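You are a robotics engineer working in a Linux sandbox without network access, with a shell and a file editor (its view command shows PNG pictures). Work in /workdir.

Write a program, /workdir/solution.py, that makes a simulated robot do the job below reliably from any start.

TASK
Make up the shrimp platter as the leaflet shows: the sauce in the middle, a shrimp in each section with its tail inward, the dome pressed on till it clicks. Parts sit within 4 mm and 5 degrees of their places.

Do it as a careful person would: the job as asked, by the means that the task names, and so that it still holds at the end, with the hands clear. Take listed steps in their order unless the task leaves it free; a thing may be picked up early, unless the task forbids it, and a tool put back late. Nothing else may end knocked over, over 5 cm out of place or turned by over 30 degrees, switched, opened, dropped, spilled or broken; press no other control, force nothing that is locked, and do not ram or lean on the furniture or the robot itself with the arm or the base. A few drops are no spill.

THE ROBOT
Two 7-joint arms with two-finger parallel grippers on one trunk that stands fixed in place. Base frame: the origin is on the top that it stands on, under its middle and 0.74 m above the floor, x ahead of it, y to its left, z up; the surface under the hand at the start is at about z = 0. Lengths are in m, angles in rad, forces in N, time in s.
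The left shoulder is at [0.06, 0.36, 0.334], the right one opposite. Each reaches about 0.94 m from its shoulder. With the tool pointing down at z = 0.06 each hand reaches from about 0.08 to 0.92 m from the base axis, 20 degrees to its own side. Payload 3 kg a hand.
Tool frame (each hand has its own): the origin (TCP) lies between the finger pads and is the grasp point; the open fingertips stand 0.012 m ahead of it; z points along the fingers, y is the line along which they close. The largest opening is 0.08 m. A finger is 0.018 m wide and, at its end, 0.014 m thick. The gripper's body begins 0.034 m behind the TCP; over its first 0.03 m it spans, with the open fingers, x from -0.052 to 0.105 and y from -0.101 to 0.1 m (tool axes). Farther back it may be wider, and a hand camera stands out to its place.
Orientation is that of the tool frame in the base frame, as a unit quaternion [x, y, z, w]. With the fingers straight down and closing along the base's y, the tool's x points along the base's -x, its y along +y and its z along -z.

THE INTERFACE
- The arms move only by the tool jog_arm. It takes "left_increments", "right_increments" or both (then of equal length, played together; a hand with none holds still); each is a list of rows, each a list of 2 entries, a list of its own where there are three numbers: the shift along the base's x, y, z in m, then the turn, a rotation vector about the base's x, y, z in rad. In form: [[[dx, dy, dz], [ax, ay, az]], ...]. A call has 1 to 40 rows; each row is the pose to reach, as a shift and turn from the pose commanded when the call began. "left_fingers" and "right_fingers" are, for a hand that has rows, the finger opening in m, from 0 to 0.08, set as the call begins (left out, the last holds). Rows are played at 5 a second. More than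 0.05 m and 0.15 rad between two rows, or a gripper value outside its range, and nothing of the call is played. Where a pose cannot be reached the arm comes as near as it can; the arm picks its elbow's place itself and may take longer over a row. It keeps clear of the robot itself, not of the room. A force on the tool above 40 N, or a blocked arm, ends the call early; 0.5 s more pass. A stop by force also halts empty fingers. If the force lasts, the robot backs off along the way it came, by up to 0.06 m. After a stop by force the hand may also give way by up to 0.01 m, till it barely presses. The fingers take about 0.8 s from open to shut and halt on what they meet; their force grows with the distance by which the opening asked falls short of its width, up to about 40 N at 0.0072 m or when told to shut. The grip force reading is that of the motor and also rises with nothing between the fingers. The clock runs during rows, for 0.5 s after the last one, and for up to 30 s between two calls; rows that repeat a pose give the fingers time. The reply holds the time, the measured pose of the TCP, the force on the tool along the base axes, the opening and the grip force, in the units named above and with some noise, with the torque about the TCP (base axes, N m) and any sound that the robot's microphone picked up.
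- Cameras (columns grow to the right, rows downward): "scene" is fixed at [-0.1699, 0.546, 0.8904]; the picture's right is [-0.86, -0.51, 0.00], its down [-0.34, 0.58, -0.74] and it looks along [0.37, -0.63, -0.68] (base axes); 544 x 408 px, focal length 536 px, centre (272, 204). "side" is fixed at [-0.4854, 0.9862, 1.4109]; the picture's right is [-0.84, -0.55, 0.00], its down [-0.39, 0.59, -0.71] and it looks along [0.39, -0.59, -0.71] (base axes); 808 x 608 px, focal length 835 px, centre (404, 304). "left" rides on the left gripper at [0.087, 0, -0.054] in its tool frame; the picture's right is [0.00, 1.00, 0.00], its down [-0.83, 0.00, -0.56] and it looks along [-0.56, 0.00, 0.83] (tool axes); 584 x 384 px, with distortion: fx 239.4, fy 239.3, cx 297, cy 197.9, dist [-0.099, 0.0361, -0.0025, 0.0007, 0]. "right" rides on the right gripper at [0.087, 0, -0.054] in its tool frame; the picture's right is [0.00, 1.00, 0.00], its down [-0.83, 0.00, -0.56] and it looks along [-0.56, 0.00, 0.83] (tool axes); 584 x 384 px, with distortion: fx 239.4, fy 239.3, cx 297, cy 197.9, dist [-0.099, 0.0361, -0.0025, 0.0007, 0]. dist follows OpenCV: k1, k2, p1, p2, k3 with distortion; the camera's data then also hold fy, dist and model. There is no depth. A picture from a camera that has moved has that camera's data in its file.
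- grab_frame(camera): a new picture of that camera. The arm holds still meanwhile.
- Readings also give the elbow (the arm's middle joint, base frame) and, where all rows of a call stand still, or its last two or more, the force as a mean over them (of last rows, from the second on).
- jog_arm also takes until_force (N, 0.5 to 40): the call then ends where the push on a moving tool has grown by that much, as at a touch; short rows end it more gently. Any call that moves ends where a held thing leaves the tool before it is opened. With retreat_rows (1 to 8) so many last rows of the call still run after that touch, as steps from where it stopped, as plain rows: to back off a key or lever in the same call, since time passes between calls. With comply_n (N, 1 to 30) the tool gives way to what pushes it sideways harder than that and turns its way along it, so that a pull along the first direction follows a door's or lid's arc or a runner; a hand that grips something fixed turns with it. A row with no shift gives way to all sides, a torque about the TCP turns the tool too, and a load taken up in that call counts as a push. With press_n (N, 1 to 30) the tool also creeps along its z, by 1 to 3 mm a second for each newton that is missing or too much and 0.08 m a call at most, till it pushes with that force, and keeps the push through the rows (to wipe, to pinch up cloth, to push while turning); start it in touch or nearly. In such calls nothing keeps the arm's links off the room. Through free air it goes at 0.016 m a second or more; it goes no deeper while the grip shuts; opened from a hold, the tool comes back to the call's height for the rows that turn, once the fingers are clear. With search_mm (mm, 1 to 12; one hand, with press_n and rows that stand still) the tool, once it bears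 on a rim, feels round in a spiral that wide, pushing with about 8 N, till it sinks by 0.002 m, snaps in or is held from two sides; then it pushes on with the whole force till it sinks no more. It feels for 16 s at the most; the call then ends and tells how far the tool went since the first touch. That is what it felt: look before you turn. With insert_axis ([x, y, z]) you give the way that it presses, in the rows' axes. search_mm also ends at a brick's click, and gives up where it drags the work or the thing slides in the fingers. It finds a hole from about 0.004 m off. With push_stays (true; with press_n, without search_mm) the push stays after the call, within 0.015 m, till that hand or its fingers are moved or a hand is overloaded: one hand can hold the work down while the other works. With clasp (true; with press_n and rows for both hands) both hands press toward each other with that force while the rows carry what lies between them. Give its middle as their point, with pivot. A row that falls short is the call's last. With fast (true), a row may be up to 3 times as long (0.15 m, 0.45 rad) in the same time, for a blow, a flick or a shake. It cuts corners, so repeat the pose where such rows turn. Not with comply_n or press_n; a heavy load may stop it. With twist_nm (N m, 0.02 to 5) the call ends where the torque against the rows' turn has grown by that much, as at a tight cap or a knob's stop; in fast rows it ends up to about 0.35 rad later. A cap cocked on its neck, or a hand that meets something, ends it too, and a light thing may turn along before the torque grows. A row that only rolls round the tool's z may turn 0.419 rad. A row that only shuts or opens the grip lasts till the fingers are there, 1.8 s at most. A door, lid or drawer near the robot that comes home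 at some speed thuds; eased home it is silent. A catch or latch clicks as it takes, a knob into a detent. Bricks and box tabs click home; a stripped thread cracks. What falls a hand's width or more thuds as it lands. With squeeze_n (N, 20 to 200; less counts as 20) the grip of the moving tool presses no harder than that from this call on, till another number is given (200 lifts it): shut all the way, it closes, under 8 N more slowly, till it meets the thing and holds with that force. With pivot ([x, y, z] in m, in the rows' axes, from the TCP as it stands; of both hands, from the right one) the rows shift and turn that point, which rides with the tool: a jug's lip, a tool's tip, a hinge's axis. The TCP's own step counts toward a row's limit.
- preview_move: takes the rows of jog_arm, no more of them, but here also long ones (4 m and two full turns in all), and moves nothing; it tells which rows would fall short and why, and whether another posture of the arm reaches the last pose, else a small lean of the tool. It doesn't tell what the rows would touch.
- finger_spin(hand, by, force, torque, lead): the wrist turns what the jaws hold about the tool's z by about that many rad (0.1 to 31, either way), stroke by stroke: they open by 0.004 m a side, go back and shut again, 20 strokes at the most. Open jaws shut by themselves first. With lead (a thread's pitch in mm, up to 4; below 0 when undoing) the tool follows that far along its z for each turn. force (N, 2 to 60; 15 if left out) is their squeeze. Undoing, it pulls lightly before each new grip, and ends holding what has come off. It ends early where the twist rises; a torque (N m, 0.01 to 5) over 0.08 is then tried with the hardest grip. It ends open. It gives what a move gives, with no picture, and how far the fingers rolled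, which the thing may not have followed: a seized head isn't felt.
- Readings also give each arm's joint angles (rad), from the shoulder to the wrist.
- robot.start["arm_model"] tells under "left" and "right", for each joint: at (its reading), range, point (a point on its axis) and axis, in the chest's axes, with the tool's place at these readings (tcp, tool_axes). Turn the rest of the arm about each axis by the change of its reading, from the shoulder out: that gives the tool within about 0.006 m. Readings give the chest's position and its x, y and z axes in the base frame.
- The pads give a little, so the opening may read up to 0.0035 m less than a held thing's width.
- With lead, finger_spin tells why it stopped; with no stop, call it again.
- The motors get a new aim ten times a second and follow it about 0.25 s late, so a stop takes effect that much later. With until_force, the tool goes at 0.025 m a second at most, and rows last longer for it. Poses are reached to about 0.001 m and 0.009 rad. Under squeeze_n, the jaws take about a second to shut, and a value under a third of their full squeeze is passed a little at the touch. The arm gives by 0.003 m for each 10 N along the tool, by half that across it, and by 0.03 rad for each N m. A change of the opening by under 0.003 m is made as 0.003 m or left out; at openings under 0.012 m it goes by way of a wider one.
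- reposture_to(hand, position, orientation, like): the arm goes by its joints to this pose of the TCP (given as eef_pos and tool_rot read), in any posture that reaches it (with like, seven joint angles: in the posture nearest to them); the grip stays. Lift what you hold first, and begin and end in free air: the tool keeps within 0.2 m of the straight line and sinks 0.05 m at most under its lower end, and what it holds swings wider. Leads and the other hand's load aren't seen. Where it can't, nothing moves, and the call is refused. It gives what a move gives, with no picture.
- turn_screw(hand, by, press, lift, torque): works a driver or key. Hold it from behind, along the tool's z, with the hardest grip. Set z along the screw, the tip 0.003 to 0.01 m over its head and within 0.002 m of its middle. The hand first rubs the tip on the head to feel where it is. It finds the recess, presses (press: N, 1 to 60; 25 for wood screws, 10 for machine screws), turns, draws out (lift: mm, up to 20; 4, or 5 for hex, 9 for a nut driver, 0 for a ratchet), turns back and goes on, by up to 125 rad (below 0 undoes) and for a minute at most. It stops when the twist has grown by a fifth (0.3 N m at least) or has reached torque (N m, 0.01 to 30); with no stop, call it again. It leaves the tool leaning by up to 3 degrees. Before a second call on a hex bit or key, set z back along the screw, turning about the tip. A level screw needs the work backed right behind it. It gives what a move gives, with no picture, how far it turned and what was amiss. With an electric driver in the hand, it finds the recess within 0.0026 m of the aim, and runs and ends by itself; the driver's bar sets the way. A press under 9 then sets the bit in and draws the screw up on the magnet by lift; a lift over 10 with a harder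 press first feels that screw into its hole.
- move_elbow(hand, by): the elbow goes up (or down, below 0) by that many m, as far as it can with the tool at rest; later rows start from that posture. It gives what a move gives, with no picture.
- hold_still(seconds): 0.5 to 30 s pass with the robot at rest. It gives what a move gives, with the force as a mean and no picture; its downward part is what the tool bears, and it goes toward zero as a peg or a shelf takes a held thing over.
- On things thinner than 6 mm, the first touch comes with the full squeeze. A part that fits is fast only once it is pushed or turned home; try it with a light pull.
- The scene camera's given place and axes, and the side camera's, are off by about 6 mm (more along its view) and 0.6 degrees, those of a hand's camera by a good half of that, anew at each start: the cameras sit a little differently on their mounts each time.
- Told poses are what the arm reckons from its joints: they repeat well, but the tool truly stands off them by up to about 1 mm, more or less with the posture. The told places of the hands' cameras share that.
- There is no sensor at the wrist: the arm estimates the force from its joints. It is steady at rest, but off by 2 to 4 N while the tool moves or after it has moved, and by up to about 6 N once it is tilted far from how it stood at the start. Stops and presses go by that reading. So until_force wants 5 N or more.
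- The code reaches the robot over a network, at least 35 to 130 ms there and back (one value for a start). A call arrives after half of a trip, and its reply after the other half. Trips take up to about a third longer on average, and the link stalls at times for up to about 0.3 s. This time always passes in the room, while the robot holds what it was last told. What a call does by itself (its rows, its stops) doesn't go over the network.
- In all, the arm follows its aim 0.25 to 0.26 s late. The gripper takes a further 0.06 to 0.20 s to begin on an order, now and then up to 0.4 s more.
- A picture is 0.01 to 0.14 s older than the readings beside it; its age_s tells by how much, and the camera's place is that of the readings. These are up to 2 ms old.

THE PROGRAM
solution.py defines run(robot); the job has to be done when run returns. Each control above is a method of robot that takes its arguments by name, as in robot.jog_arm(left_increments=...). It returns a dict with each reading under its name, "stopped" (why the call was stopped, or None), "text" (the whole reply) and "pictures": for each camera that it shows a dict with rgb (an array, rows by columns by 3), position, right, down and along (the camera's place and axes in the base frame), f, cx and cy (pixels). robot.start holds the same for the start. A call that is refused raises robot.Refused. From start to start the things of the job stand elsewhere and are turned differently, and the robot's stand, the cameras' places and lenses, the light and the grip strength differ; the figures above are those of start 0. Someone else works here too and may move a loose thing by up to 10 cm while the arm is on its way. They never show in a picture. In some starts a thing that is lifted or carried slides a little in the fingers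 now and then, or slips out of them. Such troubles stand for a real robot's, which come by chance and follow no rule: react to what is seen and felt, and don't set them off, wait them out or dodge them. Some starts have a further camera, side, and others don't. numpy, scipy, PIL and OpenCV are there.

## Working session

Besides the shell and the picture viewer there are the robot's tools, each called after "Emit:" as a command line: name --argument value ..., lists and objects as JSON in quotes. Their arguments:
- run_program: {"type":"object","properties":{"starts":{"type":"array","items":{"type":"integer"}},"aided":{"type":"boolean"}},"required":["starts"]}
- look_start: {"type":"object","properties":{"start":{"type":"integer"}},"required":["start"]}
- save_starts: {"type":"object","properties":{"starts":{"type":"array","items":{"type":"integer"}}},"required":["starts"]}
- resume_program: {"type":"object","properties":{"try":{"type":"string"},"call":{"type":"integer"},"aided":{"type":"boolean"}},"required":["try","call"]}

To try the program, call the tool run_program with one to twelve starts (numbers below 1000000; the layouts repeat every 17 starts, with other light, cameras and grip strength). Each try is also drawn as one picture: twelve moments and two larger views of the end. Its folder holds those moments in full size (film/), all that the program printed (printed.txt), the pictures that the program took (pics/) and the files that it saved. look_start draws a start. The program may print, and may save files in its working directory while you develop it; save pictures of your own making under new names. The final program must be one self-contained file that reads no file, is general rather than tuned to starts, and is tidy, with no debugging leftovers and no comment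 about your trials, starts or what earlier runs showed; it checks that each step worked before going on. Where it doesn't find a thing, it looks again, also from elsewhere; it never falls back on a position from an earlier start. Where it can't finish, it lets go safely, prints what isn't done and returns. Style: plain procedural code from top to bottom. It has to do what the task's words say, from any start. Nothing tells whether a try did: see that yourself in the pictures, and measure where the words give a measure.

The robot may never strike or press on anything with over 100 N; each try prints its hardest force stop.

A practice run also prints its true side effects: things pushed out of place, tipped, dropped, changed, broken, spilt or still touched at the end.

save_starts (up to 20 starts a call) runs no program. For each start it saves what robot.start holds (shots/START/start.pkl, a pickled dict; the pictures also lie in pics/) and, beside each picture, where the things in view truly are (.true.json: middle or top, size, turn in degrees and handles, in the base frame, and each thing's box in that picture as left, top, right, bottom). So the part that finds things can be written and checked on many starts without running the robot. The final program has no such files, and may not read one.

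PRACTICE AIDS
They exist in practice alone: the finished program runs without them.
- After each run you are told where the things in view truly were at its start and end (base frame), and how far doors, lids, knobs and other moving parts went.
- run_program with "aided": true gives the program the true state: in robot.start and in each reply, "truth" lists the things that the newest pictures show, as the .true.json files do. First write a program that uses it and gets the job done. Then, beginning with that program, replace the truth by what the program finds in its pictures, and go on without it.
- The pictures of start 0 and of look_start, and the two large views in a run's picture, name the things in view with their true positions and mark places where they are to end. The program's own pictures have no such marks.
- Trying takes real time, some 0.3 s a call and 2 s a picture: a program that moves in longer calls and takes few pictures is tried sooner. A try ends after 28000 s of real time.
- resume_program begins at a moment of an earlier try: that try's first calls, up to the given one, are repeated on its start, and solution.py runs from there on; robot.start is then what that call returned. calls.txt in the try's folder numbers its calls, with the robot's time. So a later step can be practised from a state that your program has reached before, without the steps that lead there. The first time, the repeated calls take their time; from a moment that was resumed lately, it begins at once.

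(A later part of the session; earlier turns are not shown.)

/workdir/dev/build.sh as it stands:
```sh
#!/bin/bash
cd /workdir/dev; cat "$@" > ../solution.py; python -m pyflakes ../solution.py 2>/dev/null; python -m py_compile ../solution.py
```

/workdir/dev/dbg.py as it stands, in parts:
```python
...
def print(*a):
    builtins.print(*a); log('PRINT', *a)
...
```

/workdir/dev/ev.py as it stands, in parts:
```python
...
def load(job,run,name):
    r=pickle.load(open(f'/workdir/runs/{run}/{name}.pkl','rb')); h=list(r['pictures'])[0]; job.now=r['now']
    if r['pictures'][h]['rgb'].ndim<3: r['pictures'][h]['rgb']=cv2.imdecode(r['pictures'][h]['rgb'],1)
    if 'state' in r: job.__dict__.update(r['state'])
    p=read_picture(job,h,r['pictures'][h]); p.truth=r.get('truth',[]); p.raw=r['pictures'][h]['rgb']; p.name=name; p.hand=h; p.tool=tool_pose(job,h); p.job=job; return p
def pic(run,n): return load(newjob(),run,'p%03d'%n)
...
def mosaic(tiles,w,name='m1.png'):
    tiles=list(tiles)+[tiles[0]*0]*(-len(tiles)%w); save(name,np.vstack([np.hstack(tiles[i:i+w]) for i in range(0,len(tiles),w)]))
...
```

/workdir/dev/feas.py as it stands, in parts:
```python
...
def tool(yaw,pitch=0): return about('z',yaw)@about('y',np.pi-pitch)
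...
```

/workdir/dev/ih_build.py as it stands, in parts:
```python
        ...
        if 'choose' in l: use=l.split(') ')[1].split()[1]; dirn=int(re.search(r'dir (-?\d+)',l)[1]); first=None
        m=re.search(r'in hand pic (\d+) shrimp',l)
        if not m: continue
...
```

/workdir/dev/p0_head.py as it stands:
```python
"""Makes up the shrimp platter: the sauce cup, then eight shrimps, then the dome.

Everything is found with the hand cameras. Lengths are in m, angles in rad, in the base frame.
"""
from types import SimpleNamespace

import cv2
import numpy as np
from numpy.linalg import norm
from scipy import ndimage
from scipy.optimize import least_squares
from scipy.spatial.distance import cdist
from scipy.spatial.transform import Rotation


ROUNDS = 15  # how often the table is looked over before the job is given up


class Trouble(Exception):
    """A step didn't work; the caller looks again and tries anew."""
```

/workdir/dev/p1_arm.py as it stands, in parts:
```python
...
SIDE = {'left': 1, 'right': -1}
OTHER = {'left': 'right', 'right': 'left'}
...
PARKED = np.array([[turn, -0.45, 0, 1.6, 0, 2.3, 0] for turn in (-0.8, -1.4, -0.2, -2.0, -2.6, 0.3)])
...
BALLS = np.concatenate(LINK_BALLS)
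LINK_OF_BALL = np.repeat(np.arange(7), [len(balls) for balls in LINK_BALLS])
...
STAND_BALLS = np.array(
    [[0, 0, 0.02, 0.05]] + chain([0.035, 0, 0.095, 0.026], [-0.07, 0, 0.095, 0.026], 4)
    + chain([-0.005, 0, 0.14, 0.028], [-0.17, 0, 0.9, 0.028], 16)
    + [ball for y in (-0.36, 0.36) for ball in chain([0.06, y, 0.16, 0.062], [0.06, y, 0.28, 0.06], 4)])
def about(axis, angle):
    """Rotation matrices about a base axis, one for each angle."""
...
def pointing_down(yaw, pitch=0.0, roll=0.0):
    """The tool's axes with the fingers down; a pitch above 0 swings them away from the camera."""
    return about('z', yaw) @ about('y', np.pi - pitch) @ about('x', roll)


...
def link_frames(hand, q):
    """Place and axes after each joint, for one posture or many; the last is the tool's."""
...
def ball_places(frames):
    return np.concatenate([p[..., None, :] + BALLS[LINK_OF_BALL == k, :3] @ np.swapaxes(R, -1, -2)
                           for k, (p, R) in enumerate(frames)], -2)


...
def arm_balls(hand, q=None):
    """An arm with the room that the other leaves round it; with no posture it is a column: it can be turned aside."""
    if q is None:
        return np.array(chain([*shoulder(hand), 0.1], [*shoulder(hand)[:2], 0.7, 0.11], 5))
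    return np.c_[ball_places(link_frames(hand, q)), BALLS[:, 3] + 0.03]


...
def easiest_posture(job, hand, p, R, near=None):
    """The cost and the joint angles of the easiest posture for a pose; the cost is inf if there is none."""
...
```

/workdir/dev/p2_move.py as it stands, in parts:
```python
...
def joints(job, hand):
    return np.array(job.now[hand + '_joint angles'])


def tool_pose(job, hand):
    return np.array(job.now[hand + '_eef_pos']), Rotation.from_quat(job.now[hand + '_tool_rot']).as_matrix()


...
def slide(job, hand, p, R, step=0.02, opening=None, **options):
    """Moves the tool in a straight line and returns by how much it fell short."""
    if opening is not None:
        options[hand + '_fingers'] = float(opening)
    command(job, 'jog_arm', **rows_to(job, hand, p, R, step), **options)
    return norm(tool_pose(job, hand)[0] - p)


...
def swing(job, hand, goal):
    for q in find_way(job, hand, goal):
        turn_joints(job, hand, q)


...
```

```bash
cd /workdir/dev; grep -h "in hand pic.*\(cup\|dome\)" ../runs/019*/log.txt | cut -c1-170 | sed 's/in hand pic//; s/  */ /g' | head -12; grep -n "(0.0[0-9]* -0.2" ../runs/019_start7/log.txt | grep choose | head -1 | cut -c1-20; W=190 ./lg 019_start7 0 2300 "choose shrimp (0.0[0-9]* -0.2\|PRINT\|STOP\|SHORT\|REACH" | head -30
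```

```text
[69] 13 sauce cup shift 1.9 lean 0.4 share 1.00 gap 55.1 | before err [-0.8 -0.1 -0. ] yaw 0.0 tilt 0 | seen err [-0.3 -1.9 -0.7] yaw 0.0 tilt 0
[153] 28 sauce cup shift 1.8 lean 1.4 share 0.63 gap 55.3 | before err [ 1. 0.5 -0. ] yaw 0.0 tilt 0 | seen err [2.8 1. 1.4] yaw 0.0 tilt 0
[77] 14 sauce cup shift 0.9 lean 0.6 share 1.00 gap 54.7 | before err [-1.3 -0.9 -0.7] yaw 0.0 tilt 1 | seen err [-0.4 -0.5 -0.6] yaw 0.0 tilt 1
[81] 14 sauce cup shift 1.6 lean 0.3 share 1.00 gap 55.2 | before err [-0.6 1.4 -0.1] yaw 0.0 tilt 0 | seen err [-1.3 0.4 -1.3] yaw 0.0 tilt 0
[2111] 362 dome shift 2.3 lean 0.3 share 0.94 gap 28.8 | before err [-0.8 0.6 -0.4] yaw 0.0 tilt 0 | seen err [-0.5 -1.4 -1. ] yaw 0.0 tilt 0
[72] 14 sauce cup shift 1.4 lean 0.4 share 1.00 gap 55.2 | before err [ 0.4 -0.4 0. ] yaw 0.0 tilt 1 | seen err [ 0.8 -1.6 -0.6] yaw 0.0 tilt 1
[72] 13 sauce cup shift 1.1 lean 0.2 share 1.00 gap 55.0 | before err [0.5 0.2 0.4] yaw 0.0 tilt 0 | seen err [ 0.3 0.7 -0.5] yaw 0.0 tilt 0
257:[703] choose shr
[703] CH (0.042 -0.232 0.005 y-20.0) left fetch [1. 4. 7.] op 70 dir -0 pitch 24 cost 9.0 rise 0.0 [ 1.1 0.5 0.4 2.4 -0.1 -0.1 -0.4]
[715] CH (0.036 -0.233 0.000 y-11.1) left fetch [1. 4. 7.] op 70 dir -0 pitch 24 cost 10.1 rise 1.9 [ 1.4 0.5 0.2 2.4 -0.3 -0.1 0. ]
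[726] STOP jog_arm stopped in row 9 (left hand): the arm was blocked (forearm on the robot's body); '' {'until_force': 5}
[728] CH (0.036 -0.233 0.000 y-11.9) left fetch [1. 4. 7.] op 70 dir -0 pitch 24 cost 10.1 rise 1.9 [ 1.3 0.5 0.2 2.4 -0.3 -0.1 -0. ]
[737] STOP jog_arm stopped in row 5 (left hand): the arm was blocked (arm near the robot's body); t '' {'until_force': 8}
[738] CH (0.036 -0.233 0.000 y-11.8) left fetch [1. 4. 7.] op 70 dir -0 pitch 24 cost 10.1 rise 1.9 [ 1.3 0.5 0.2 2.4 -0.3 -0.1 -0. ]
[743] STOP jog_arm stopped in row 2 (left hand): the arm was blocked (arm near the robot's body); t '' {'left_fingers': 0.07}
[743] PRINT stopped in row 2 (left hand): the arm was blocked (arm near the robot's body)
[900] CH (0.042 -0.232 0.005 y-20.0) left fetch [1. 4. 7.] op 70 dir -0 pitch 24 cost 9.0 rise 0.0 [ 1.1 0.5 0.4 2.4 -0.1 -0.1 -0.4]
[905] STOP jog_arm stopped in row 3 (left hand): the arm was blocked (arm near the robot's body); t '' {}
[909] STOP jog_arm stopped in row 2 (left hand): the arm was blocked (arm near the robot's body); t '' {'left_fingers': 0.07}
[909] PRINT stopped in row 2 (left hand): the arm was blocked (arm near the robot's body)
[1053] CH (0.042 -0.232 0.005 y-20.0) left fetch [1. 4. 7.] op 70 dir -0 pitch 24 cost 9.0 rise 0.0 [ 1.1 0.5 0.4 2.4 -0.1 -0.1 -0.4]
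[1076] CH (0.036 -0.232 0.000 y-11.4) left fetch [1. 4. 7.] op 70 dir -0 pitch 24 cost 10.1 rise 1.9 [ 1.4 0.5 0.2 2.4 -0.3 -0.1 0. ]
[1089] STOP jog_arm stopped in row 2 (left hand): the held thing left the tool
[1092] CH (0.033 -0.233 0.000 y-16.0) left fetch [1. 4. 7.] op 70 dir -0 pitch 24 cost 10.1 rise 1.9 [ 1.3 0.5 0.3 2.4 -0.2 -0.1 -0.1]
[1104] STOP jog_arm stopped in row 2 (left hand): the held thing left the tool
[1108] CH (0.029 -0.234 0.000 y-21.8) left fetch [1. 4. 7.] op 70 dir -0 pitch 24 cost 10.1 rise 1.9 [ 1.1 0.5 0.4 2.4 -0.2 -0.1 -0.3]
[1121] STOP jog_arm stopped in row 2 (left hand): the held thing left the tool
[1124] PRINT the shrimp could not be gripped
[1227] PRINT no hand can get at the shrimp
[1440] PRINT no hand can get at the shrimp
[1488] PRINT no hand can get at the shrimp
[1537] PRINT no hand can get at the shrimp
[1664] PRINT no hand can get at the shrimp
[1714] PRINT no hand can get at the shrimp
[1761] PRINT no hand can get at the shrimp
[1947] PRINT no hand can get at the shrimp
[1998] PRINT no hand can get at the shrimp
[2045] PRINT no hand can get at the shrimp
```

View /workdir/runs/019_start7/film.png

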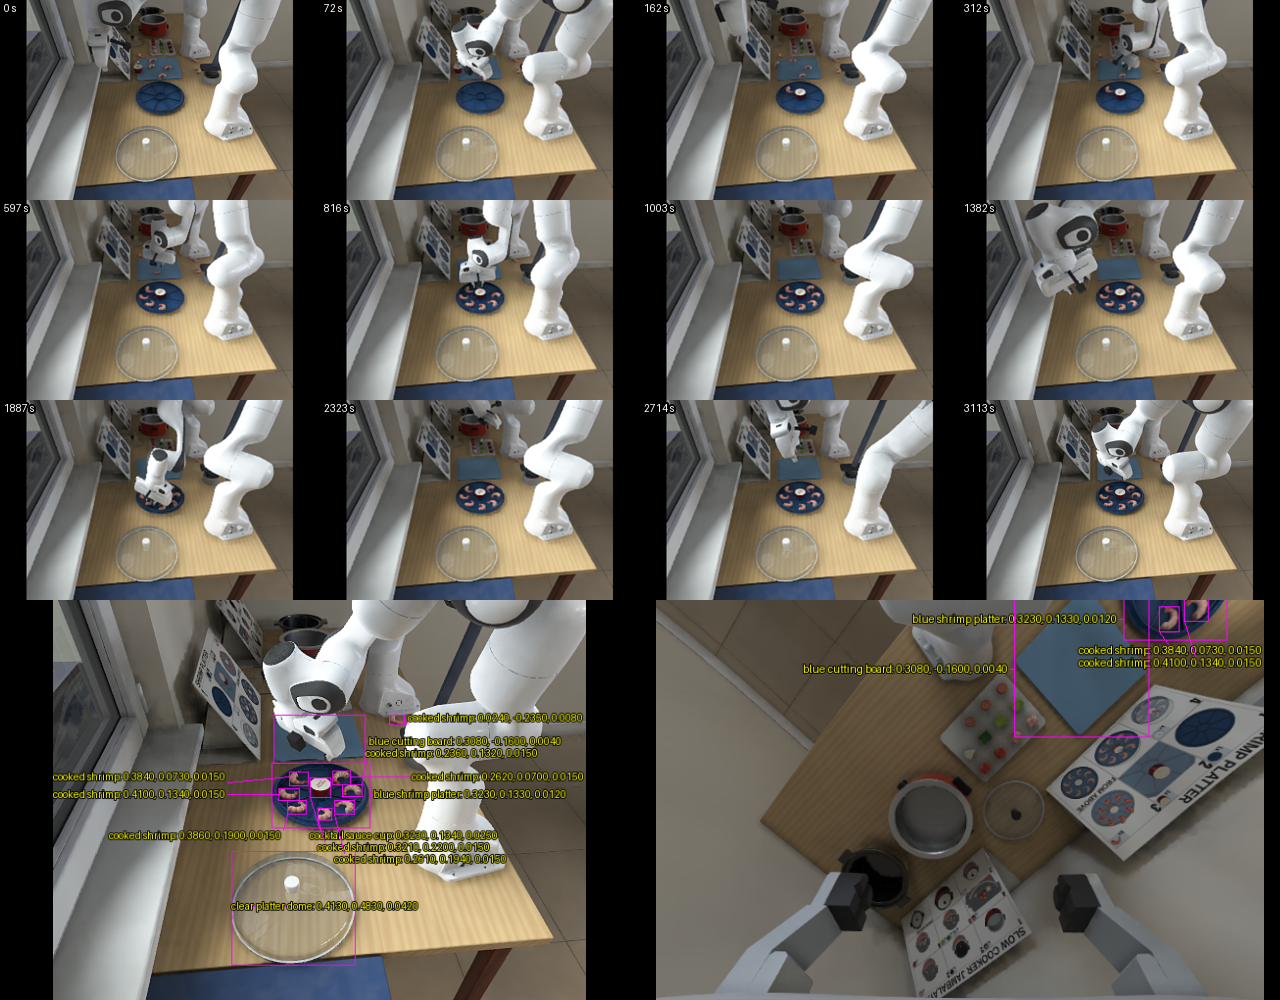

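```bash
cd /workdir/dev; W=200 ./lg 019_start7 703 743; W=200 ./lg 019_start7 1076 1090; echo; W=170 ./lg 019_start4 0 2300 "choose shrimp (0.0[0-9]* -0.2\|PRINT\|STOP\|SHORT\|REACH" | head -12; echo;  W=170 ./lg 019_start3 0 3300 "choose shrimp (0.0[0-9]* -0.1\|PRINT\|STOP\|SHORT\|REACH" | head -24
```

```text
[703] PP [114] (0.322 0.133 0.000 y-0.8) [0. 0.] share 0.81
[703] LS [114] (0.261 0.072 0.007 y-135.2) moved 1.5 share 1.00 err [-0.5 1. 0. ] yaw -0.2 REL [ 0.2 -0.9] 0.6
[703] CH (0.042 -0.232 0.005 y-20.0) left fetch [1. 4. 7.] op 70 dir -0 pitch 24 cost 9.0 rise 0.0 [ 1.1 0.5 0.4 2.4 -0.1 -0.1 -0.4]
[708] REF it found no way there [ 1.1 0.5 0.4 2.4 -0.1 -0.1 -0.4]
[709] REF it found no way there [ 1.1 0.5 0.4 2.4 -0.1 -0.1 -0.4]
[710] REF it found no way there [ 1.1 0.5 0.4 2.4 -0.1 -0.1 -0.4]
[711] REF it found no way there [ 1.1 0.5 0.4 2.4 -0.1 -0.1 -0.4]
[715] LS [115] (0.036 -0.233 0.000 y-11.1) moved 7.5 share 0.90 err [-1.4 -0.3 0. ] yaw 2.9 
[715] CH (0.036 -0.233 0.000 y-11.1) left fetch [1. 4. 7.] op 70 dir -0 pitch 24 cost 10.1 rise 1.9 [ 1.4 0.5 0.2 2.4 -0.3 -0.1 0. ]
[715] REF it found no way there [ 1.1 0.4 0.3 2.5 -0.4 -0.1 0.1]
[716] REF it found no way there [ 1.4 0.5 0.2 2.4 -0.3 -0.1 0. ]
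[720] LS [116] (0.036 -0.233 0.000 y-11.5) moved 0.3 share 0.95 err [-1.2 -0.4 0. ] yaw 2.5 
[723] LS [117] (0.036 -0.233 0.000 y-11.9) moved 0.1 share 0.95 err [-1.2 -0.4 0. ] yaw 2.1 
[726] STOP jog_arm stopped in row 9 (left hand): the arm was blocked (forearm on the robot's body); '' {'until_force': 5}
[727] feel 7.2 [ 0.4 0.8 -7.2] z 23.0 F [-1.5 0.9 0.3]
[728] CH (0.036 -0.233 0.000 y-11.9) left fetch [1. 4. 7.] op 70 dir -0 pitch 24 cost 10.1 rise 1.9 [ 1.3 0.5 0.2 2.4 -0.3 -0.1 -0. ]
[728] REF it found no way there [ 1.3 0.5 0.2 2.4 -0.3 -0.1 -0. ]
[732] LS [118] (0.036 -0.233 0.000 y-11.8) moved 0.0 share 0.93 err [-1.2 -0.4 0. ] yaw 2.2 
[735] LS [119] (0.036 -0.233 0.000 y-11.8) moved 0.2 share 0.97 err [-1.2 -0.3 0. ] yaw 2.2 
[737] STOP jog_arm stopped in row 5 (left hand): the arm was blocked (arm near the robot's body); t '' {'until_force': 8}
[738] CH (0.036 -0.233 0.000 y-11.8) left fetch [1. 4. 7.] op 70 dir -0 pitch 24 cost 10.1 rise 1.9 [ 1.3 0.5 0.2 2.4 -0.3 -0.1 -0. ]
[738] REF it found no way there [ 1.3 0.5 0.2 2.4 -0.3 -0.1 -0. ]
[742] LS [120] (0.036 -0.232 0.000 y-11.2) moved 0.5 share 0.96 err [-1.4 0.2 0. ] yaw 2.8 
[743] STOP jog_arm stopped in row 2 (left hand): the arm was blocked (arm near the robot's body); t '' {'left_fingers': 0.07}
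[743] PRINT stopped in row 2 (left hand): the arm was blocked (arm near the robot's body)
[1076] CH (0.036 -0.232 0.000 y-11.4) left fetch [1. 4. 7.] op 70 dir -0 pitch 24 cost 10.1 rise 1.9 [ 1.4 0.5 0.2 2.4 -0.3 -0.1 0. ]
[1076] REF it found no way there [ 1.4 0.5 0.2 2.4 -0.3 -0.1 0. ]
[1080] LS [182] (0.033 -0.233 0.000 y-14.9) moved 3.4 share 0.92 err [-0.7 -0.3 0. ] yaw 3.1 
[1083] LS [183] (0.033 -0.233 0.000 y-16.0) moved 0.0 share 0.90 err [-0.7 -0.3 0. ] yaw 2.0 
[1086] feel 0.8 [-0.8 -0.1 0.1] z 16.9 F [-1.3 0.3 -0.8]
[1087] fingers 47.5 -> 46.5 3 N
[1088] fingers 44.4 -> 45.0 4 N
[1089] STOP jog_arm stopped in row 2 (left hand): the held thing left the tool
[1090] fingers 41.3 -> 40.9 4 N

[788] PRINT the shrimps do not come to lie in their places
[894] PRINT the shrimp has slipped out of the fingers
[895] STOP jog_arm stopped in row 1 (left hand): the held thing left the tool
[897] STOP jog_arm 'thud' {'left_fingers': 0.08}
[945] CH (0.068 -0.220 0.005 y-10.0) left fetch [ 1. -7. 7.] op 70 dir -15 pitch 24 cost 7.5 rise 0.0 [ 1. 0.5 0.5 2.4 0. -0. -0.6]
[955] NOT IN REACH left hand would fall short: row 5 (row 5: the arm would meet the robot's body; short by 0.008 m and 0.0 rad; no clear posture reaches the last pose fro
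[956] CH (0.065 -0.223 0.000 y-7.3) left fetch [1. 4. 7.] op 70 dir -0 pitch 12 cost 8.2 rise 0.3 [ 1.5 0.4 0.1 2.3 0. 0.2 -0.2]
[964] NOT IN REACH left hand would fall short: row 4, 5 (row 4: the arm would meet the robot's body; short by 0.003 m and 0.0 rad; no clear posture reaches the last pose 
[965] CH (0.065 -0.223 0.000 y-6.3) left fetch [ 2. -6. 7.] op 70 dir -30 pitch 24 cost 8.1 rise 1.9 [ 0.8 0.6 0.6 2.4 0. 0. -0.9]
[974] NOT IN REACH left hand would fall short: row 5 (row 5: the arm would meet the robot's body; short by 0.008 m and 0.0 rad; no clear posture reaches the last pose fro
[975] CH (0.065 -0.223 0.000 y-6.7) left fetch [1. 4. 7.] op 70 dir -0 pitch 24 cost 10.1 rise 1.9 [ 1.4 0.4 0.1 2.5 -0.2 -0.2 -0. ]
[977] STOP jog_arm stopped in row 3 (left hand): the arm was blocked (arm near the robot's body); t '' {}

[69] PRINT the sauce cup is not where it was seen
[681] PRINT the shrimp is not where it was seen
[925] CH (0.036 -0.186 0.005 y170.0) left fetch [ 17. -17. 7.] op 31 dir 180 pitch 0 cost 5.0 rise 0.0 [ 1.3 0.4 0.3 2.3 -0.2 0.5 0.1]
[946] STOP jog_arm stopped in row 7 (left hand): the held thing left the tool
[946] PRINT the shrimp has slipped out of the fingers
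[1006] CH (0.026 -0.186 0.005 y140.0) left fetch [-3.5 -7. 7. ] op 30 dir -95 pitch 8 cost 0.7 rise 0.0 [ 1.5 0.4 0.1 2.3 -0.4 0.4 1.2]
[1014] CH (0.021 -0.185 -0.000 y144.8 l12.8) left fetch [-3.5 -7. 7. ] op 30 dir -95 pitch 8 follow 0.00 cost 1.1 rise 0.3 [1.5 0.4 0.1 2.2 0. 0.6 0.9]
[1021] SHORT 24.1 ["left hand out of reach, approached as far as the arm can: row 1 (row 1: the arm would meet the robot's body; short by 0.012 m and 0.0 rad)"]
[1021] PRINT the arm falls short
[1080] CH (0.024 -0.186 0.005 y150.0) left fetch [-3.5 -7. 7. ] op 30 dir -95 pitch 8 cost 0.7 rise 0.0 [ 1.6 0.4 0. 2.3 -0.3 0.4 1.3]
[1087] CH (0.021 -0.186 -0.001 y145.8 l12.6) left fetch [-3.5 -7. 7. ] op 30 dir 85 pitch -8 follow 0.00 cost 1.7 rise 1.2 [ 1.5 0.4 0.1 2.2 0. 0.6 -2.2]
[1088] PRINT no free way for the arm
[1263] STOP jog_arm stopped in row 1 (right hand): the held thing left the tool
[1279] STOP jog_arm stopped in row 3 (right hand): the held thing left the tool
[1279] PRINT the shrimp has slipped out of the fingers
[1730] PRINT the platter is not where it was seen
[1879] CH (0.026 -0.186 0.005 y140.0) left fetch [-3.5 -7. 7. ] op 30 dir -95 pitch 8 cost 0.7 rise 0.0 [ 1.5 0.4 0.1 2.3 -0.4 0.4 1.2]
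[1892] CH (0.021 -0.185 -0.000 y145.2 l12.9) left fetch [4. 4. 7.] op 68 dir -135 pitch 12 follow 0.00 cost 8.9 rise 0.0 [ 1.5 0.4 0.1 2.2 -0.1 0.5 0.3]
[1896] SHORT 53.6 ["left hand out of reach, approached as far as the arm can: row 1 (row 1: the arm would meet the robot's body; short by 0.016 m and 0.052 rad)"]
[1896] PRINT the arm is blocked
[1956] CH (0.026 -0.186 0.005 y140.0) left fetch [-3.5 -7. 7. ] op 30 dir -95 pitch 8 cost 0.7 rise 0.0 [ 1.5 0.4 0.1 2.3 -0.4 0.4 1.2]
[1964] CH (0.021 -0.185 -0.000 y145.6 l12.8) left fetch [2. 6. 7.] op 70 dir -150 pitch 12 follow 0.00 cost 9.3 rise 0.0 [ 1.5 0.4 0.1 2.3 -0.1 0.4 0.1]
[1968] SHORT 34.5 ["left hand out of reach, approached as far as the arm can: row 1 (row 1: the arm would meet the robot's body; short by 0.017 m and 0.07 rad)"]
[1968] PRINT the arm is blocked
```

```bash
cd /workdir/dev; cat > t1.py <<'E'
exec(open('ev.py').read())
np.set_printoptions(precision=2)
def gaps(hand,q,oq):
    P=ball_places(link_frames(hand,q)); out=[]
    for nm,B in (('mast',STAND_BALLS[5:21]),('bracket',STAND_BALLS[:5]),('col',STAND_BALLS[21:]),('arm',arm_balls(OTHER[hand],oq))):
        G=cdist(P,B[:,:3])-B[:,3]-BALLS[:,3,None]; G[LINK_OF_BALL<2]=9; i,j=np.unravel_index(G.argmin(),G.shape)
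        out.append('%s %.0f (link %d ball %d at %s)'%(nm,G.min()*1000,LINK_OF_BALL[i],i,P[i].round(2)))
    b=np.hypot(P[:,0]-.06,abs(P[:,1])-.36)-.1; f=np.where(P[:,2]>.145,np.hypot(np.maximum(b,0),P[:,2]-.145),b)-BALLS[:,3]; f[LINK_OF_BALL<2]=9
    return ' | '.join(out)+' | feet %.0f ball %d'%(f.min()*1000,f.argmin())
T=[]
for run,ns in (('019_start7',(115,116,117,119,120,183)),):
    for n in ns:
        p=pic(run,n); j=p.job; q=joints(j,'left'); print(n,p.tool[0],q,joints(j,'right')[0]); print('    ',gaps('left',q,joints(j,'right'))); T.append(p.raw)
mosaic([T[0],T[2]],2)
E
python3 t1.py; W=400 ./lg 019_start4 955 956 | head -1; grep "NOT IN" ../runs/019_start4/log.txt | head -2 | cut -c1-400
```

```text
115 [ 0.06 -0.2   0.08] [ 1.06  0.5   0.38  2.38 -0.55 -0.07  0.01] -1.347
     mast 67 (link 4 ball 15 at [ 0.11 -0.05  0.24]) | bracket 68 (link 6 ball 25 at [ 0.09 -0.11  0.11]) | col 74 (link 6 ball 27 at [ 0.05 -0.21  0.15]) | arm 103 (link 5 ball 18 at [ 0.08 -0.13  0.24]) | feet 36 ball 27
116 [ 0.04 -0.2   0.08] [ 1.31  0.48  0.14  2.36 -0.75 -0.11  0.42] -1.346
     mast 66 (link 4 ball 15 at [ 0.11 -0.05  0.24]) | bracket 53 (link 6 ball 25 at [ 0.06 -0.1   0.1 ]) | col 76 (link 6 ball 27 at [ 0.04 -0.2   0.14]) | arm 114 (link 5 ball 16 at [ 0.06 -0.1   0.31]) | feet 37 ball 27
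117 [ 0.04 -0.21  0.06] [ 1.39  0.56  0.07  2.3  -0.74 -0.14  0.43] -1.346
     mast 64 (link 4 ball 15 at [ 0.11 -0.06  0.21]) | bracket 64 (link 6 ball 25 at [ 0.06 -0.11  0.08]) | col 70 (link 6 ball 27 at [ 0.04 -0.21  0.12]) | arm 113 (link 5 ball 17 at [ 0.06 -0.12  0.25]) | feet 27 ball 27
119 [ 0.04 -0.21  0.06] [ 1.36  0.56  0.09  2.3  -0.74 -0.14  0.41] -1.346
     mast 64 (link 4 ball 15 at [ 0.11 -0.06  0.21]) | bracket 64 (link 6 ball 25 at [ 0.06 -0.11  0.08]) | col 70 (link 6 ball 27 at [ 0.04 -0.21  0.12]) | arm 112 (link 5 ball 17 at [ 0.06 -0.12  0.25]) | feet 27 ball 27
120 [ 0.05 -0.2   0.08] [ 1.29  0.48  0.15  2.36 -0.74 -0.11  0.39] -1.346
     mast 67 (link 4 ball 15 at [ 0.11 -0.05  0.24]) | bracket 54 (link 6 ball 25 at [ 0.07 -0.1   0.1 ]) | col 76 (link 6 ball 27 at [ 0.05 -0.2   0.14]) | arm 113 (link 5 ball 18 at [ 0.06 -0.13  0.24]) | feet 37 ball 27
183 [ 0.04 -0.21  0.06] [ 1.33  0.56  0.11  2.29 -0.79 -0.14  0.4 ] -1.346
     mast 68 (link 4 ball 15 at [ 0.11 -0.06  0.21]) | bracket 66 (link 6 ball 25 at [ 0.07 -0.11  0.08]) | col 70 (link 6 ball 27 at [ 0.04 -0.21  0.12]) | arm 112 (link 5 ball 17 at [ 0.06 -0.12  0.25]) | feet 28 ball 27
[955] NOT IN REACH left hand would fall short: row 5 (row 5: the arm would meet the robot's body; short by 0.008 m and 0.0 rad; no clear posture reaches the last pose from here; it does with the tool turned by [-0.087, -0.227, 0.105] rad about the base axes)
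[955]  NOT IN REACH left hand would fall short: row 5 (row 5: the arm would meet the robot's body; short by 0.008 m and 0.0 rad; no clear posture reaches the last pose from here; it does with the tool turned by [-0.087, -0.227, 0.105] rad about the base axes)
[964]  NOT IN REACH left hand would fall short: row 4, 5 (row 4: the arm would meet the robot's body; short by 0.003 m and 0.0 rad; no clear posture reaches the last pose from here; it does with the tool turned by [-0.209, -0.157, 0.035] rad about the base axes)
```

View /workdir/dev/m1.png

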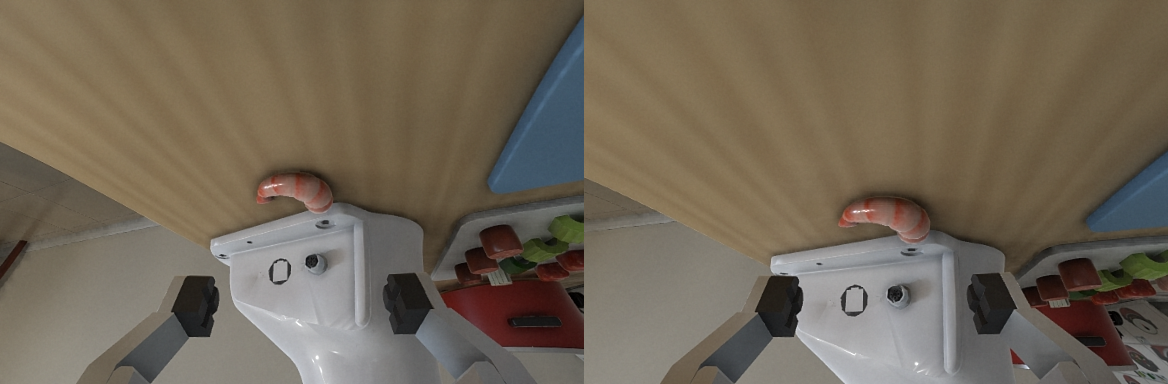

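```bash
cd /workdir/dev; cat > probe.py <<'E'
import pickle
def run(robot):
    job = SimpleNamespace(robot=robot, now=robot.start, random=np.random.default_rng(0), dome=None, wood={}, mount={hand: np.zeros(6) for hand in SIDE},
                          leaflet=SimpleNamespace(foot=np.array([0.48, 0, 0]), yaw=0.0, half_width=1.0))
    for hand, side in SIDE.items():
        p, R = tool_pose(job, hand)
        slide(job, hand, np.array([0.42, side * max(0.25, side * p[1]), 0.4]), R, step=0.04)
    swing(job, 'right', PARKED[4])
    out = []
    for yaw, pitch in ((np.pi, 0), (-np.pi / 2, 0.3)):
      for z in (0.06, 0.18, 0.32):
        for y in (-0.2, -0.14, -0.07, 0, 0.07):
            R = pointing_down(yaw, pitch); p = np.array([0.28, y, max(z, 0.1)])
            c, q = easiest_posture(job, 'left', p, R)
            if q is None: continue
            try: swing(job, 'left', q)
            except Exception as e: print('X', e); continue
            slide(job, 'left', np.array([0.17, y, z]), R)
            slide(job, 'left', np.array([-0.12, y, z]), R, step=0.012)
            t = [l for l in job.now['text'].split('\n') if ': [' not in l and len(l) > 40]
            out.append((yaw, z, y, tool_pose(job, 'left'), joints(job, 'left'), joints(job, 'right'), job.now['stopped'], t))
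            if y == -0.2 and z == 0.06:
                for c in ('scene', 'side'):
                    try: robot.grab_frame(camera=c)
                    except Exception: pass
            slide(job, 'left', p, R, step=0.03)
    pickle.dump(out, open('probe.pkl', 'wb'))
E
./build.sh p0_head.py p1_arm.py p2_move.py p3_see.py probe.py
```

```text
(no output)
```

Emit:
run_program --starts '[7]' --aided true

```text
start 7: the program ran to its end; ended at 311 s after 141 calls; force stops 0; side effects: none; picture: runs/020_start7/film.png
truly, at the start (base frame, m): blue shrimp platter middle [0.323, 0.133, 0.012], turned -91.0 degrees; cocktail sauce cup middle [0.44, -0.128, 0.026], turned 96.0 degrees; cooked shrimp middle [0.252, -0.144, 0.016], turned -146.0 degrees; cooked shrimp middle [0.052, -0.107, 0.008], turned 101.0 degrees; cooked shrimp middle [0.038, -0.233, 0.008], turned -14.0 degrees; cooked shrimp middle [0.297, -0.058, 0.016], turned -141.0 degrees; cooked shrimp middle [0.356, -0.167, 0.016], turned -108.0 degrees; cooked shrimp middle [0.345, -0.245, 0.016], turned -150.0 degrees; cooked shrimp middle [0.419, -0.329, 0.008], turned -37.0 degrees; cooked shrimp middle [0.453, -0.206, 0.014], turned -99.0 degrees; clear platter dome middle [0.413, 0.483, 0.042], turned -135.0 degrees; shrimp platter leaflet middle [0.59, -0.249, 0.133], turned -89.0 degrees; chicken piece middle [0.317, -0.36, 0.02], turned -97.0 degrees; chicken piece middle [0.317, -0.421, 0.02], turned -71.0 degrees; blue cutting board middle [0.308, -0.16, 0.004], turned -90.0 degrees; small glass lid middle [0.478, -0.575, 0.026], turned -90.0 degrees
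truly, at the end (base frame, m): blue shrimp platter middle [0.323, 0.133, 0.012], turned -91.0 degrees; cocktail sauce cup middle [0.44, -0.128, 0.026], turned 96.0 degrees; cooked shrimp middle [0.252, -0.144, 0.016], turned -146.0 degrees; cooked shrimp middle [0.052, -0.107, 0.008], turned 101.0 degrees; cooked shrimp middle [0.038, -0.233, 0.008], turned -14.0 degrees; cooked shrimp middle [0.297, -0.058, 0.016], turned -141.0 degrees; cooked shrimp middle [0.356, -0.167, 0.016], turned -108.0 degrees; cooked shrimp middle [0.345, -0.245, 0.016], turned -150.0 degrees; cooked shrimp middle [0.419, -0.329, 0.008], turned -37.0 degrees; cooked shrimp middle [0.453, -0.206, 0.014], turned -99.0 degrees; clear platter dome middle [0.413, 0.483, 0.042], turned -135.0 degrees; blue cutting board middle [0.308, -0.16, 0.004], turned -90.0 degrees
```

```bash
cd /workdir/dev; cat >> ev.py <<'E'
def gaps(hand,q,oq):
    P=ball_places(link_frames(hand,q)); out=[]
    for nm,B in (('mast',STAND_BALLS[5:21]),('brk',STAND_BALLS[:5]),('arm',arm_balls(OTHER[hand],oq))):
        G=cdist(P,B[:,:3])-B[:,3]-BALLS[:,3,None]; G[LINK_OF_BALL<2]=9; i,j=np.unravel_index(G.argmin(),G.shape)
        out.append('%s %.0f (L%d b%d %s)'%(nm,G.min()*1000,LINK_OF_BALL[i],i,(P[i]*100).round().astype(int)))
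    return ' '.join(out)
E
cat > t1.py <<'E'
exec(open('ev.py').read())
np.set_printoptions(precision=1)
import re
for yaw,z,y,(p,R),q,oq,st,t in pickle.load(open('../runs/020_start7/probe.pkl','rb')):
    why=re.findall(r"\(row \d+: ([^;]*)",' '.join(t))
    print('%.0f z%.2f y%.2f'%(np.degrees(yaw),z,y),(p*1000).round().astype(int),q,gaps('left',q,oq),(st or '')[30:75],why[:1] and why[0][14:40])
E
python3 t1.py | sed 's/  */ /g'
```

```text
180 z0.06 y-0.20 [ 164 -200 60] [ 1.4 0.5 0. 2.1 -0. 0.5 -1.7] mast 108 (L2 b6 [ 5 12 57]) brk 124 (L6 b20 [ 16 -13 13]) arm 49 (L5 b16 [ 16 -20 31]) meet the robot's body
180 z0.06 y-0.14 [ 7 -140 60] [ 0.4 1.2 1.3 2.3 -1.4 1.1 -0.6] mast 9 (L6 b20 [ 1 -7 13]) brk 15 (L6 b20 [ 1 -7 13]) arm 29 (L5 b16 [ 1 -14 31]) meet the robot's body
180 z0.06 y-0.07 [ 66 -70 60] [ 0.9 0.3 0.5 2.6 -0.5 0.3 -1.2] mast 10 (L6 b20 [ 7 0 13]) brk -16 (L6 b20 [ 7 0 13]) arm 104 (L5 b16 [ 7 -7 31]) meet the robot's body
180 z0.06 y0.00 [72 -1 60] [ 1.3 0.2 0.2 2.8 -0.2 0.2 -1.5] mast 3 (L6 b27 [ 4 0 12]) brk -23 (L6 b27 [ 4 0 12]) arm 173 (L5 b16 [ 7 0 31]) meet the robot's body
180 z0.06 y0.07 [61 70 60] [ 0.7 0.1 0.6 3. -0.6 0.1 -1.1] mast 6 (L6 b24 [ 6 0 13]) brk -19 (L6 b24 [ 6 0 13]) arm 238 (L6 b30 [ 6 1 18]) meet the robot's body
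180 z0.18 y-0.20 [ 126 -200 179] [ 1.4 0.3 0. 2.2 -0. 0.7 -1.7] mast 107 (L3 b10 [10 3 54]) brk 158 (L6 b20 [ 13 -13 25]) arm -3 (L5 b16 [ 13 -20 43]) meet the other arm
180 z0.18 y-0.14 [ 67 -140 180] [ 1.4 0.1 0.1 2.4 -0. 0.7 -1.6] mast 54 (L6 b20 [ 7 -7 25]) brk 101 (L6 b29 [ 7 -10 18]) arm 7 (L6 b30 [ 7 -20 30]) meet the robot's body
180 z0.18 y-0.07 [ 53 -70 180] [ 2.8 -0.2 -1.2 2.6 -0.4 0.6 -1.3] mast 18 (L6 b20 [ 5 0 25]) brk 56 (L6 b29 [ 5 -3 18]) arm 65 (L6 b24 [ 5 -14 25]) meet the robot's body
180 z0.18 y0.00 [ 44 0 180] [ 1.2 -0.3 0.4 2.8 0.2 0.6 -1.7] mast -8 (L6 b27 [ 1 0 24]) brk 55 (L6 b31 [ 4 -4 18]) arm 126 (L6 b24 [ 4 -7 25]) meet the robot's body
180 z0.18 y0.07 [ 12 70 180] [ 1.3 -0.6 0.6 3. 0.5 0.7 -1.7] mast -22 (L6 b24 [ 1 0 25]) brk 55 (L6 b31 [ 1 3 18]) arm 191 (L6 b24 [ 1 0 25]) meet the robot's body
180 z0.32 y-0.20 [ 195 -199 320] [ 1.1 0.1 0.3 2. -0. 1.1 -1.8] mast 168 (L3 b10 [14 7 63]) brk 285 (L6 b29 [ 20 -16 32]) arm -25 (L5 b16 [ 19 -20 57]) meet the other arm
180 z0.32 y-0.14 [ 42 -140 320] [ 1.2 -0.1 0.4 2.2 0.1 1. -1.6] mast 59 (L6 b20 [ 4 -7 39]) brk 211 (L6 b29 [ 4 -10 32]) arm -14 (L6 b24 [ 4 -21 39]) meet the other arm
180 z0.32 y-0.07 [-20 -70 320] [ 2.9 -0.6 -1. 2.4 -0.6 1.2 -1. ] mast -21 (L6 b20 [-2 0 39]) brk 192 (L6 b29 [-2 -3 32]) arm 50 (L6 b24 [ -2 -14 39]) meet the robot's body
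180 z0.32 y0.00 [ 13 0 320] [ 1.2 -0.6 0.4 2.6 0.3 1.1 -1.7] mast -3 (L6 b27 [-2 0 38]) brk 191 (L6 b31 [ 1 -4 32]) arm 114 (L6 b24 [ 1 -7 39]) meet the robot's body
180 z0.32 y0.07 [-20 70 320] [ 1.4 -0.9 0.4 2.8 0.3 1.2 -1.6] mast -22 (L6 b24 [-2 0 39]) brk 191 (L6 b31 [-2 3 32]) arm 185 (L6 b24 [-2 0 39]) meet the robot's body
-90 z0.06 y-0.20 [ -5 -200 60] [ 0.9 0.7 0.7 2.2 -1.4 0.4 1.1] mast 58 (L5 b16 [ -1 -13 30]) brk 52 (L6 b25 [ 0 -10 9]) arm 40 (L4 b14 [ 11 -17 27]) meet the robot's body
-90 z0.06 y-0.14 [ 55 -140 60] [ 1.5 0.4 -0.1 2.5 -0.8 -0.1 0.6] mast 33 (L6 b25 [ 5 -4 9]) brk -4 (L6 b25 [ 5 -4 9]) arm 106 (L5 b17 [ 5 -8 26]) the arm was blocked (arm near the robot's bo meet the robot's body
-90 z0.06 y-0.07 [138 -69 60] [ 1.1 0.3 0.3 2.7 0.2 -0.2 -0.4] mast 27 (L6 b20 [ 7 -5 12]) brk 5 (L6 b20 [ 7 -5 12]) arm 193 (L5 b17 [14 -1 26]) the arm was blocked (arm near the robot's bod []
-90 z0.06 y0.00 [124 0 60] [ 0.8 0.3 0.6 2.9 0.3 -0.3 -0.5] mast -0 (L6 b20 [ 5 2 12]) brk -22 (L6 b20 [ 5 2 12]) arm 251 (L5 b18 [12 5 23]) meet the robot's body
-90 z0.06 y0.07 [143 69 61] [ 1.9 0.4 -0.9 3. -0.8 -0.6 0.3] mast 56 (L6 b20 [ 7 9 12]) brk 40 (L6 b20 [ 7 9 12]) arm 288 (L3 b9 [12 14 52]) meet the robot's body
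-90 z0.18 y-0.20 [ -17 -200 180] [ 0.4 0.8 1.4 2.3 -1.3 0.8 1. ] mast 53 (L6 b25 [ -2 -10 21]) brk 107 (L6 b25 [ -2 -10 21]) arm 13 (L5 b19 [ -2 -16 31]) meet the robot's body
-90 z0.18 y-0.14 [ 2 -140 180] [ 0.2 0.4 1.4 2.5 -1. 0.4 0.8] mast -1 (L6 b25 [ 0 -4 21]) brk 74 (L6 b25 [ 0 -4 21]) arm 67 (L6 b27 [ 0 -15 24]) meet the robot's body
-90 z0.18 y-0.07 [ 16 -70 180] [-0.9 0.2 2.5 2.8 -0.5 0.2 0.5] mast -18 (L6 b28 [-4 -3 30]) brk 71 (L6 b25 [ 2 3 21]) arm 129 (L6 b27 [ 2 -8 24]) meet the robot's body
-90 z0.18 y0.00 [ 92 0 180] [ 1.6 -0.3 -0.2 3. -0.1 0.2 -0.1] mast -11 (L6 b20 [ 2 2 24]) brk 51 (L6 b29 [ 6 0 18]) arm 205 (L6 b27 [ 9 -1 24]) meet the robot's body
-90 z0.18 y0.07 [168 69 179] [ 0.2 -1.3 1.3 3. 1.6 1.2 -1.3] mast 90 (L6 b20 [10 9 24]) brk 109 (L6 b29 [13 7 18]) arm 287 (L6 b20 [10 9 24]) end (1 is at the shoulder
-90 z0.32 y-0.20 [ 42 -200 320] [ 1.9 -0.1 -0.3 2.3 -0.1 0.6 0.1] mast 61 (L4 b15 [ 5 -5 49]) brk 225 (L6 b25 [ 4 -10 35]) arm -2 (L6 b27 [ 4 -21 38]) meet the robot's body
-90 z0.32 y-0.14 [ -6 -140 320] [ 2.8 -0.5 -1. 2.4 -0.7 0.8 0.6] mast 8 (L6 b25 [-1 -4 35]) brk 209 (L6 b25 [-1 -4 35]) arm 51 (L6 b27 [ -1 -15 38]) meet the robot's body
-90 z0.32 y-0.07 [-14 -70 320] [ 1.6 -0.5 0.2 2.7 0. 0.6 0.2] mast -17 (L6 b28 [-7 -3 44]) brk 199 (L6 b31 [ 2 -7 32]) arm 119 (L6 b27 [-1 -8 38]) meet the robot's body
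-90 z0.32 y0.00 [ 61 -1 320] [ 1.4 -0.8 0.2 2.9 0.2 0.7 -0.1] mast -8 (L6 b20 [-1 2 38]) brk 188 (L6 b29 [ 2 0 32]) arm 189 (L6 b27 [ 6 -1 38]) meet the robot's body
-90 z0.32 y0.07 [-121 70 319] [ 1.6 -0.9 0.6 2.9 0.4 0.9 0.3] mast 29 (L6 b24 [-5 9 38]) brk 198 (L6 b31 [-8 7 32]) arm 278 (L6 b24 [-5 9 38]) []
```

```bash
cd /workdir/dev; cat > probe.py <<'E'
import pickle
np.set_printoptions(precision=3,suppress=True,linewidth=200)
def txt(job): return [l[:230] for l in job.now['text'].split('\n') if ': [' not in l and len(l) > 40]
def run(robot):
    job = SimpleNamespace(robot=robot, now=robot.start, random=np.random.default_rng(0), dome=None, wood={}, mount={hand: np.zeros(6) for hand in SIDE},
                          leaflet=SimpleNamespace(foot=np.array([0.48, 0, 0]), yaw=0.0, half_width=1.0))
    for hand, side in SIDE.items():
        p, R = tool_pose(job, hand)
        slide(job, hand, np.array([0.42, side * max(0.25, side * p[1]), 0.4]), R, step=0.04)
    R = pointing_down(0.35, 1.0); cam = np.array([0.42, -0.1, 0.25])
    R = np.array([[0,0,-1],[0,-1,0],[-1,0,0.]]) ; R = about('z', 0.0) @ pointing_down(0, 0.45)
    c, q = easiest_posture(job, 'right', np.array([0.40, -0.2, 0.25]), pointing_down(-0.3, 0.5)); print(c, q)
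    swing(job, 'right', q)
    q = np.array([1.31, 0.48, 0.14, 2.36, -0.75, -0.11, 0.42]); p, R = link_frames('left', q)[-1]
    c, q0 = easiest_posture(job, 'left', p + [0.12, 0, 0.04], R)
    swing(job, 'left', q0)
    for d in (0, 0.025, 0.045, 0.06):
        slide(job, 'left', p + d * R[:, 2], R, step=0.008); print(d, tool_pose(job, 'left')[0], joints(job, 'left'), job.now['left_force'], job.now['stopped'], txt(job))
    for c in ('scene', 'side', 'right'):
        try: robot.grab_frame(camera=c)
        except Exception: pass
E
./build.sh p0_head.py p1_arm.py p2_move.py p3_see.py probe.py
```

```text
(no output)
```

Emit:
run_program --starts '[7]' --aided true

```text
start 7: the program ran to its end; ended at 19 s after 12 calls; force stops 0; side effects: none; picture: runs/021_start7/film.png
truly, at the start (base frame, m): blue shrimp platter middle [0.323, 0.133, 0.012], turned -91.0 degrees; cocktail sauce cup middle [0.44, -0.128, 0.026], turned 96.0 degrees; cooked shrimp middle [0.252, -0.144, 0.016], turned -146.0 degrees; cooked shrimp middle [0.052, -0.107, 0.008], turned 101.0 degrees; cooked shrimp middle [0.038, -0.233, 0.008], turned -14.0 degrees; cooked shrimp middle [0.297, -0.058, 0.016], turned -141.0 degrees; cooked shrimp middle [0.356, -0.167, 0.016], turned -108.0 degrees; cooked shrimp middle [0.345, -0.245, 0.016], turned -150.0 degrees; cooked shrimp middle [0.419, -0.329, 0.008], turned -37.0 degrees; cooked shrimp middle [0.453, -0.206, 0.014], turned -99.0 degrees; clear platter dome middle [0.413, 0.483, 0.042], turned -135.0 degrees; shrimp platter leaflet middle [0.59, -0.249, 0.133], turned -89.0 degrees; chicken piece middle [0.317, -0.36, 0.02], turned -97.0 degrees; chicken piece middle [0.317, -0.421, 0.02], turned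 -71.0 degrees; blue cutting board middle [0.308, -0.16, 0.004], turned -90.0 degrees; small glass lid middle [0.478, -0.575, 0.026], turned -90.0 degrees
truly, at the end (base frame, m): blue shrimp platter middle [0.323, 0.133, 0.012], turned -91.0 degrees; cocktail sauce cup middle [0.44, -0.128, 0.026], turned 96.0 degrees; cooked shrimp middle [0.252, -0.144, 0.016], turned -146.0 degrees; cooked shrimp middle [0.052, -0.107, 0.008], turned 101.0 degrees; cooked shrimp middle [0.038, -0.233, 0.008], turned -14.0 degrees; cooked shrimp middle [0.297, -0.058, 0.016], turned -141.0 degrees; cooked shrimp middle [0.356, -0.167, 0.016], turned -108.0 degrees; cooked shrimp middle [0.345, -0.245, 0.016], turned -150.0 degrees; cooked shrimp middle [0.419, -0.329, 0.008], turned -37.0 degrees; cooked shrimp middle [0.453, -0.206, 0.014], turned -99.0 degrees; clear platter dome middle [0.413, 0.483, 0.042], turned -135.0 degrees; sausage piece middle [0.195, -0.36, 0.02], turned -106.0 degrees; shrimp platter leaflet middle [0.59, -0.249, 0.133], turned -89.0 degrees; sausage piece middle [0.195, -0.421, 0.02], turned -91.0 degrees; celery piece middle [0.256, -0.36, 0.017], turned -75.0 degrees; blue cutting board middle [0.308, -0.16, 0.004], turned -90.0 degrees
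1.358860251758577 [ 0.779 -0.542 -0.306  2.889 -0.965  0.624  1.552]
0 [ 0.043 -0.195  0.078] [ 1.283  0.487  0.148  2.332 -0.927 -0.093  0.576] [-0.1, 1.1, -1.3] None []
0.025 [ 0.042 -0.205  0.055] [ 1.403  0.565  0.028  2.274 -0.927 -0.152  0.607] [-0.8, 1.2, 0.2] None []
0.045 [ 0.04  -0.213  0.037] [ 1.407  0.623  0.03   2.227 -0.92  -0.154  0.602] [-0.7, -0.2, 1.5] None []
0.06 [ 0.039 -0.219  0.024] [ 1.44   0.672  0.002  2.189 -0.908 -0.169  0.604] [0.9, -0.1, 0.6] None []
```

```bash
cd /workdir/runs/021_start7/pics; ls; python3 - <<'E'
import cv2,glob,numpy as np
F=[f for f in sorted(glob.glob('*.png')) if not f.startswith('000')]
T=[cv2.imread(f) for f in F]; T=[cv2.resize(t,(int(t.shape[1]*620/t.shape[0]),620),interpolation=cv2.INTER_CUBIC) for t in T]
cv2.imwrite('/workdir/dev/m1.png',np.hstack(T)); print(F)
E
```

```text
000_left.json
000_left.png
000_right.json
000_right.png
000_scene.json
000_scene.png
000_side.json
000_side.png
012_scene.json
012_scene.png
013_side.json
013_side.png
014_right.json
014_right.png
['012_scene.png', '013_side.png', '014_right.png']
```

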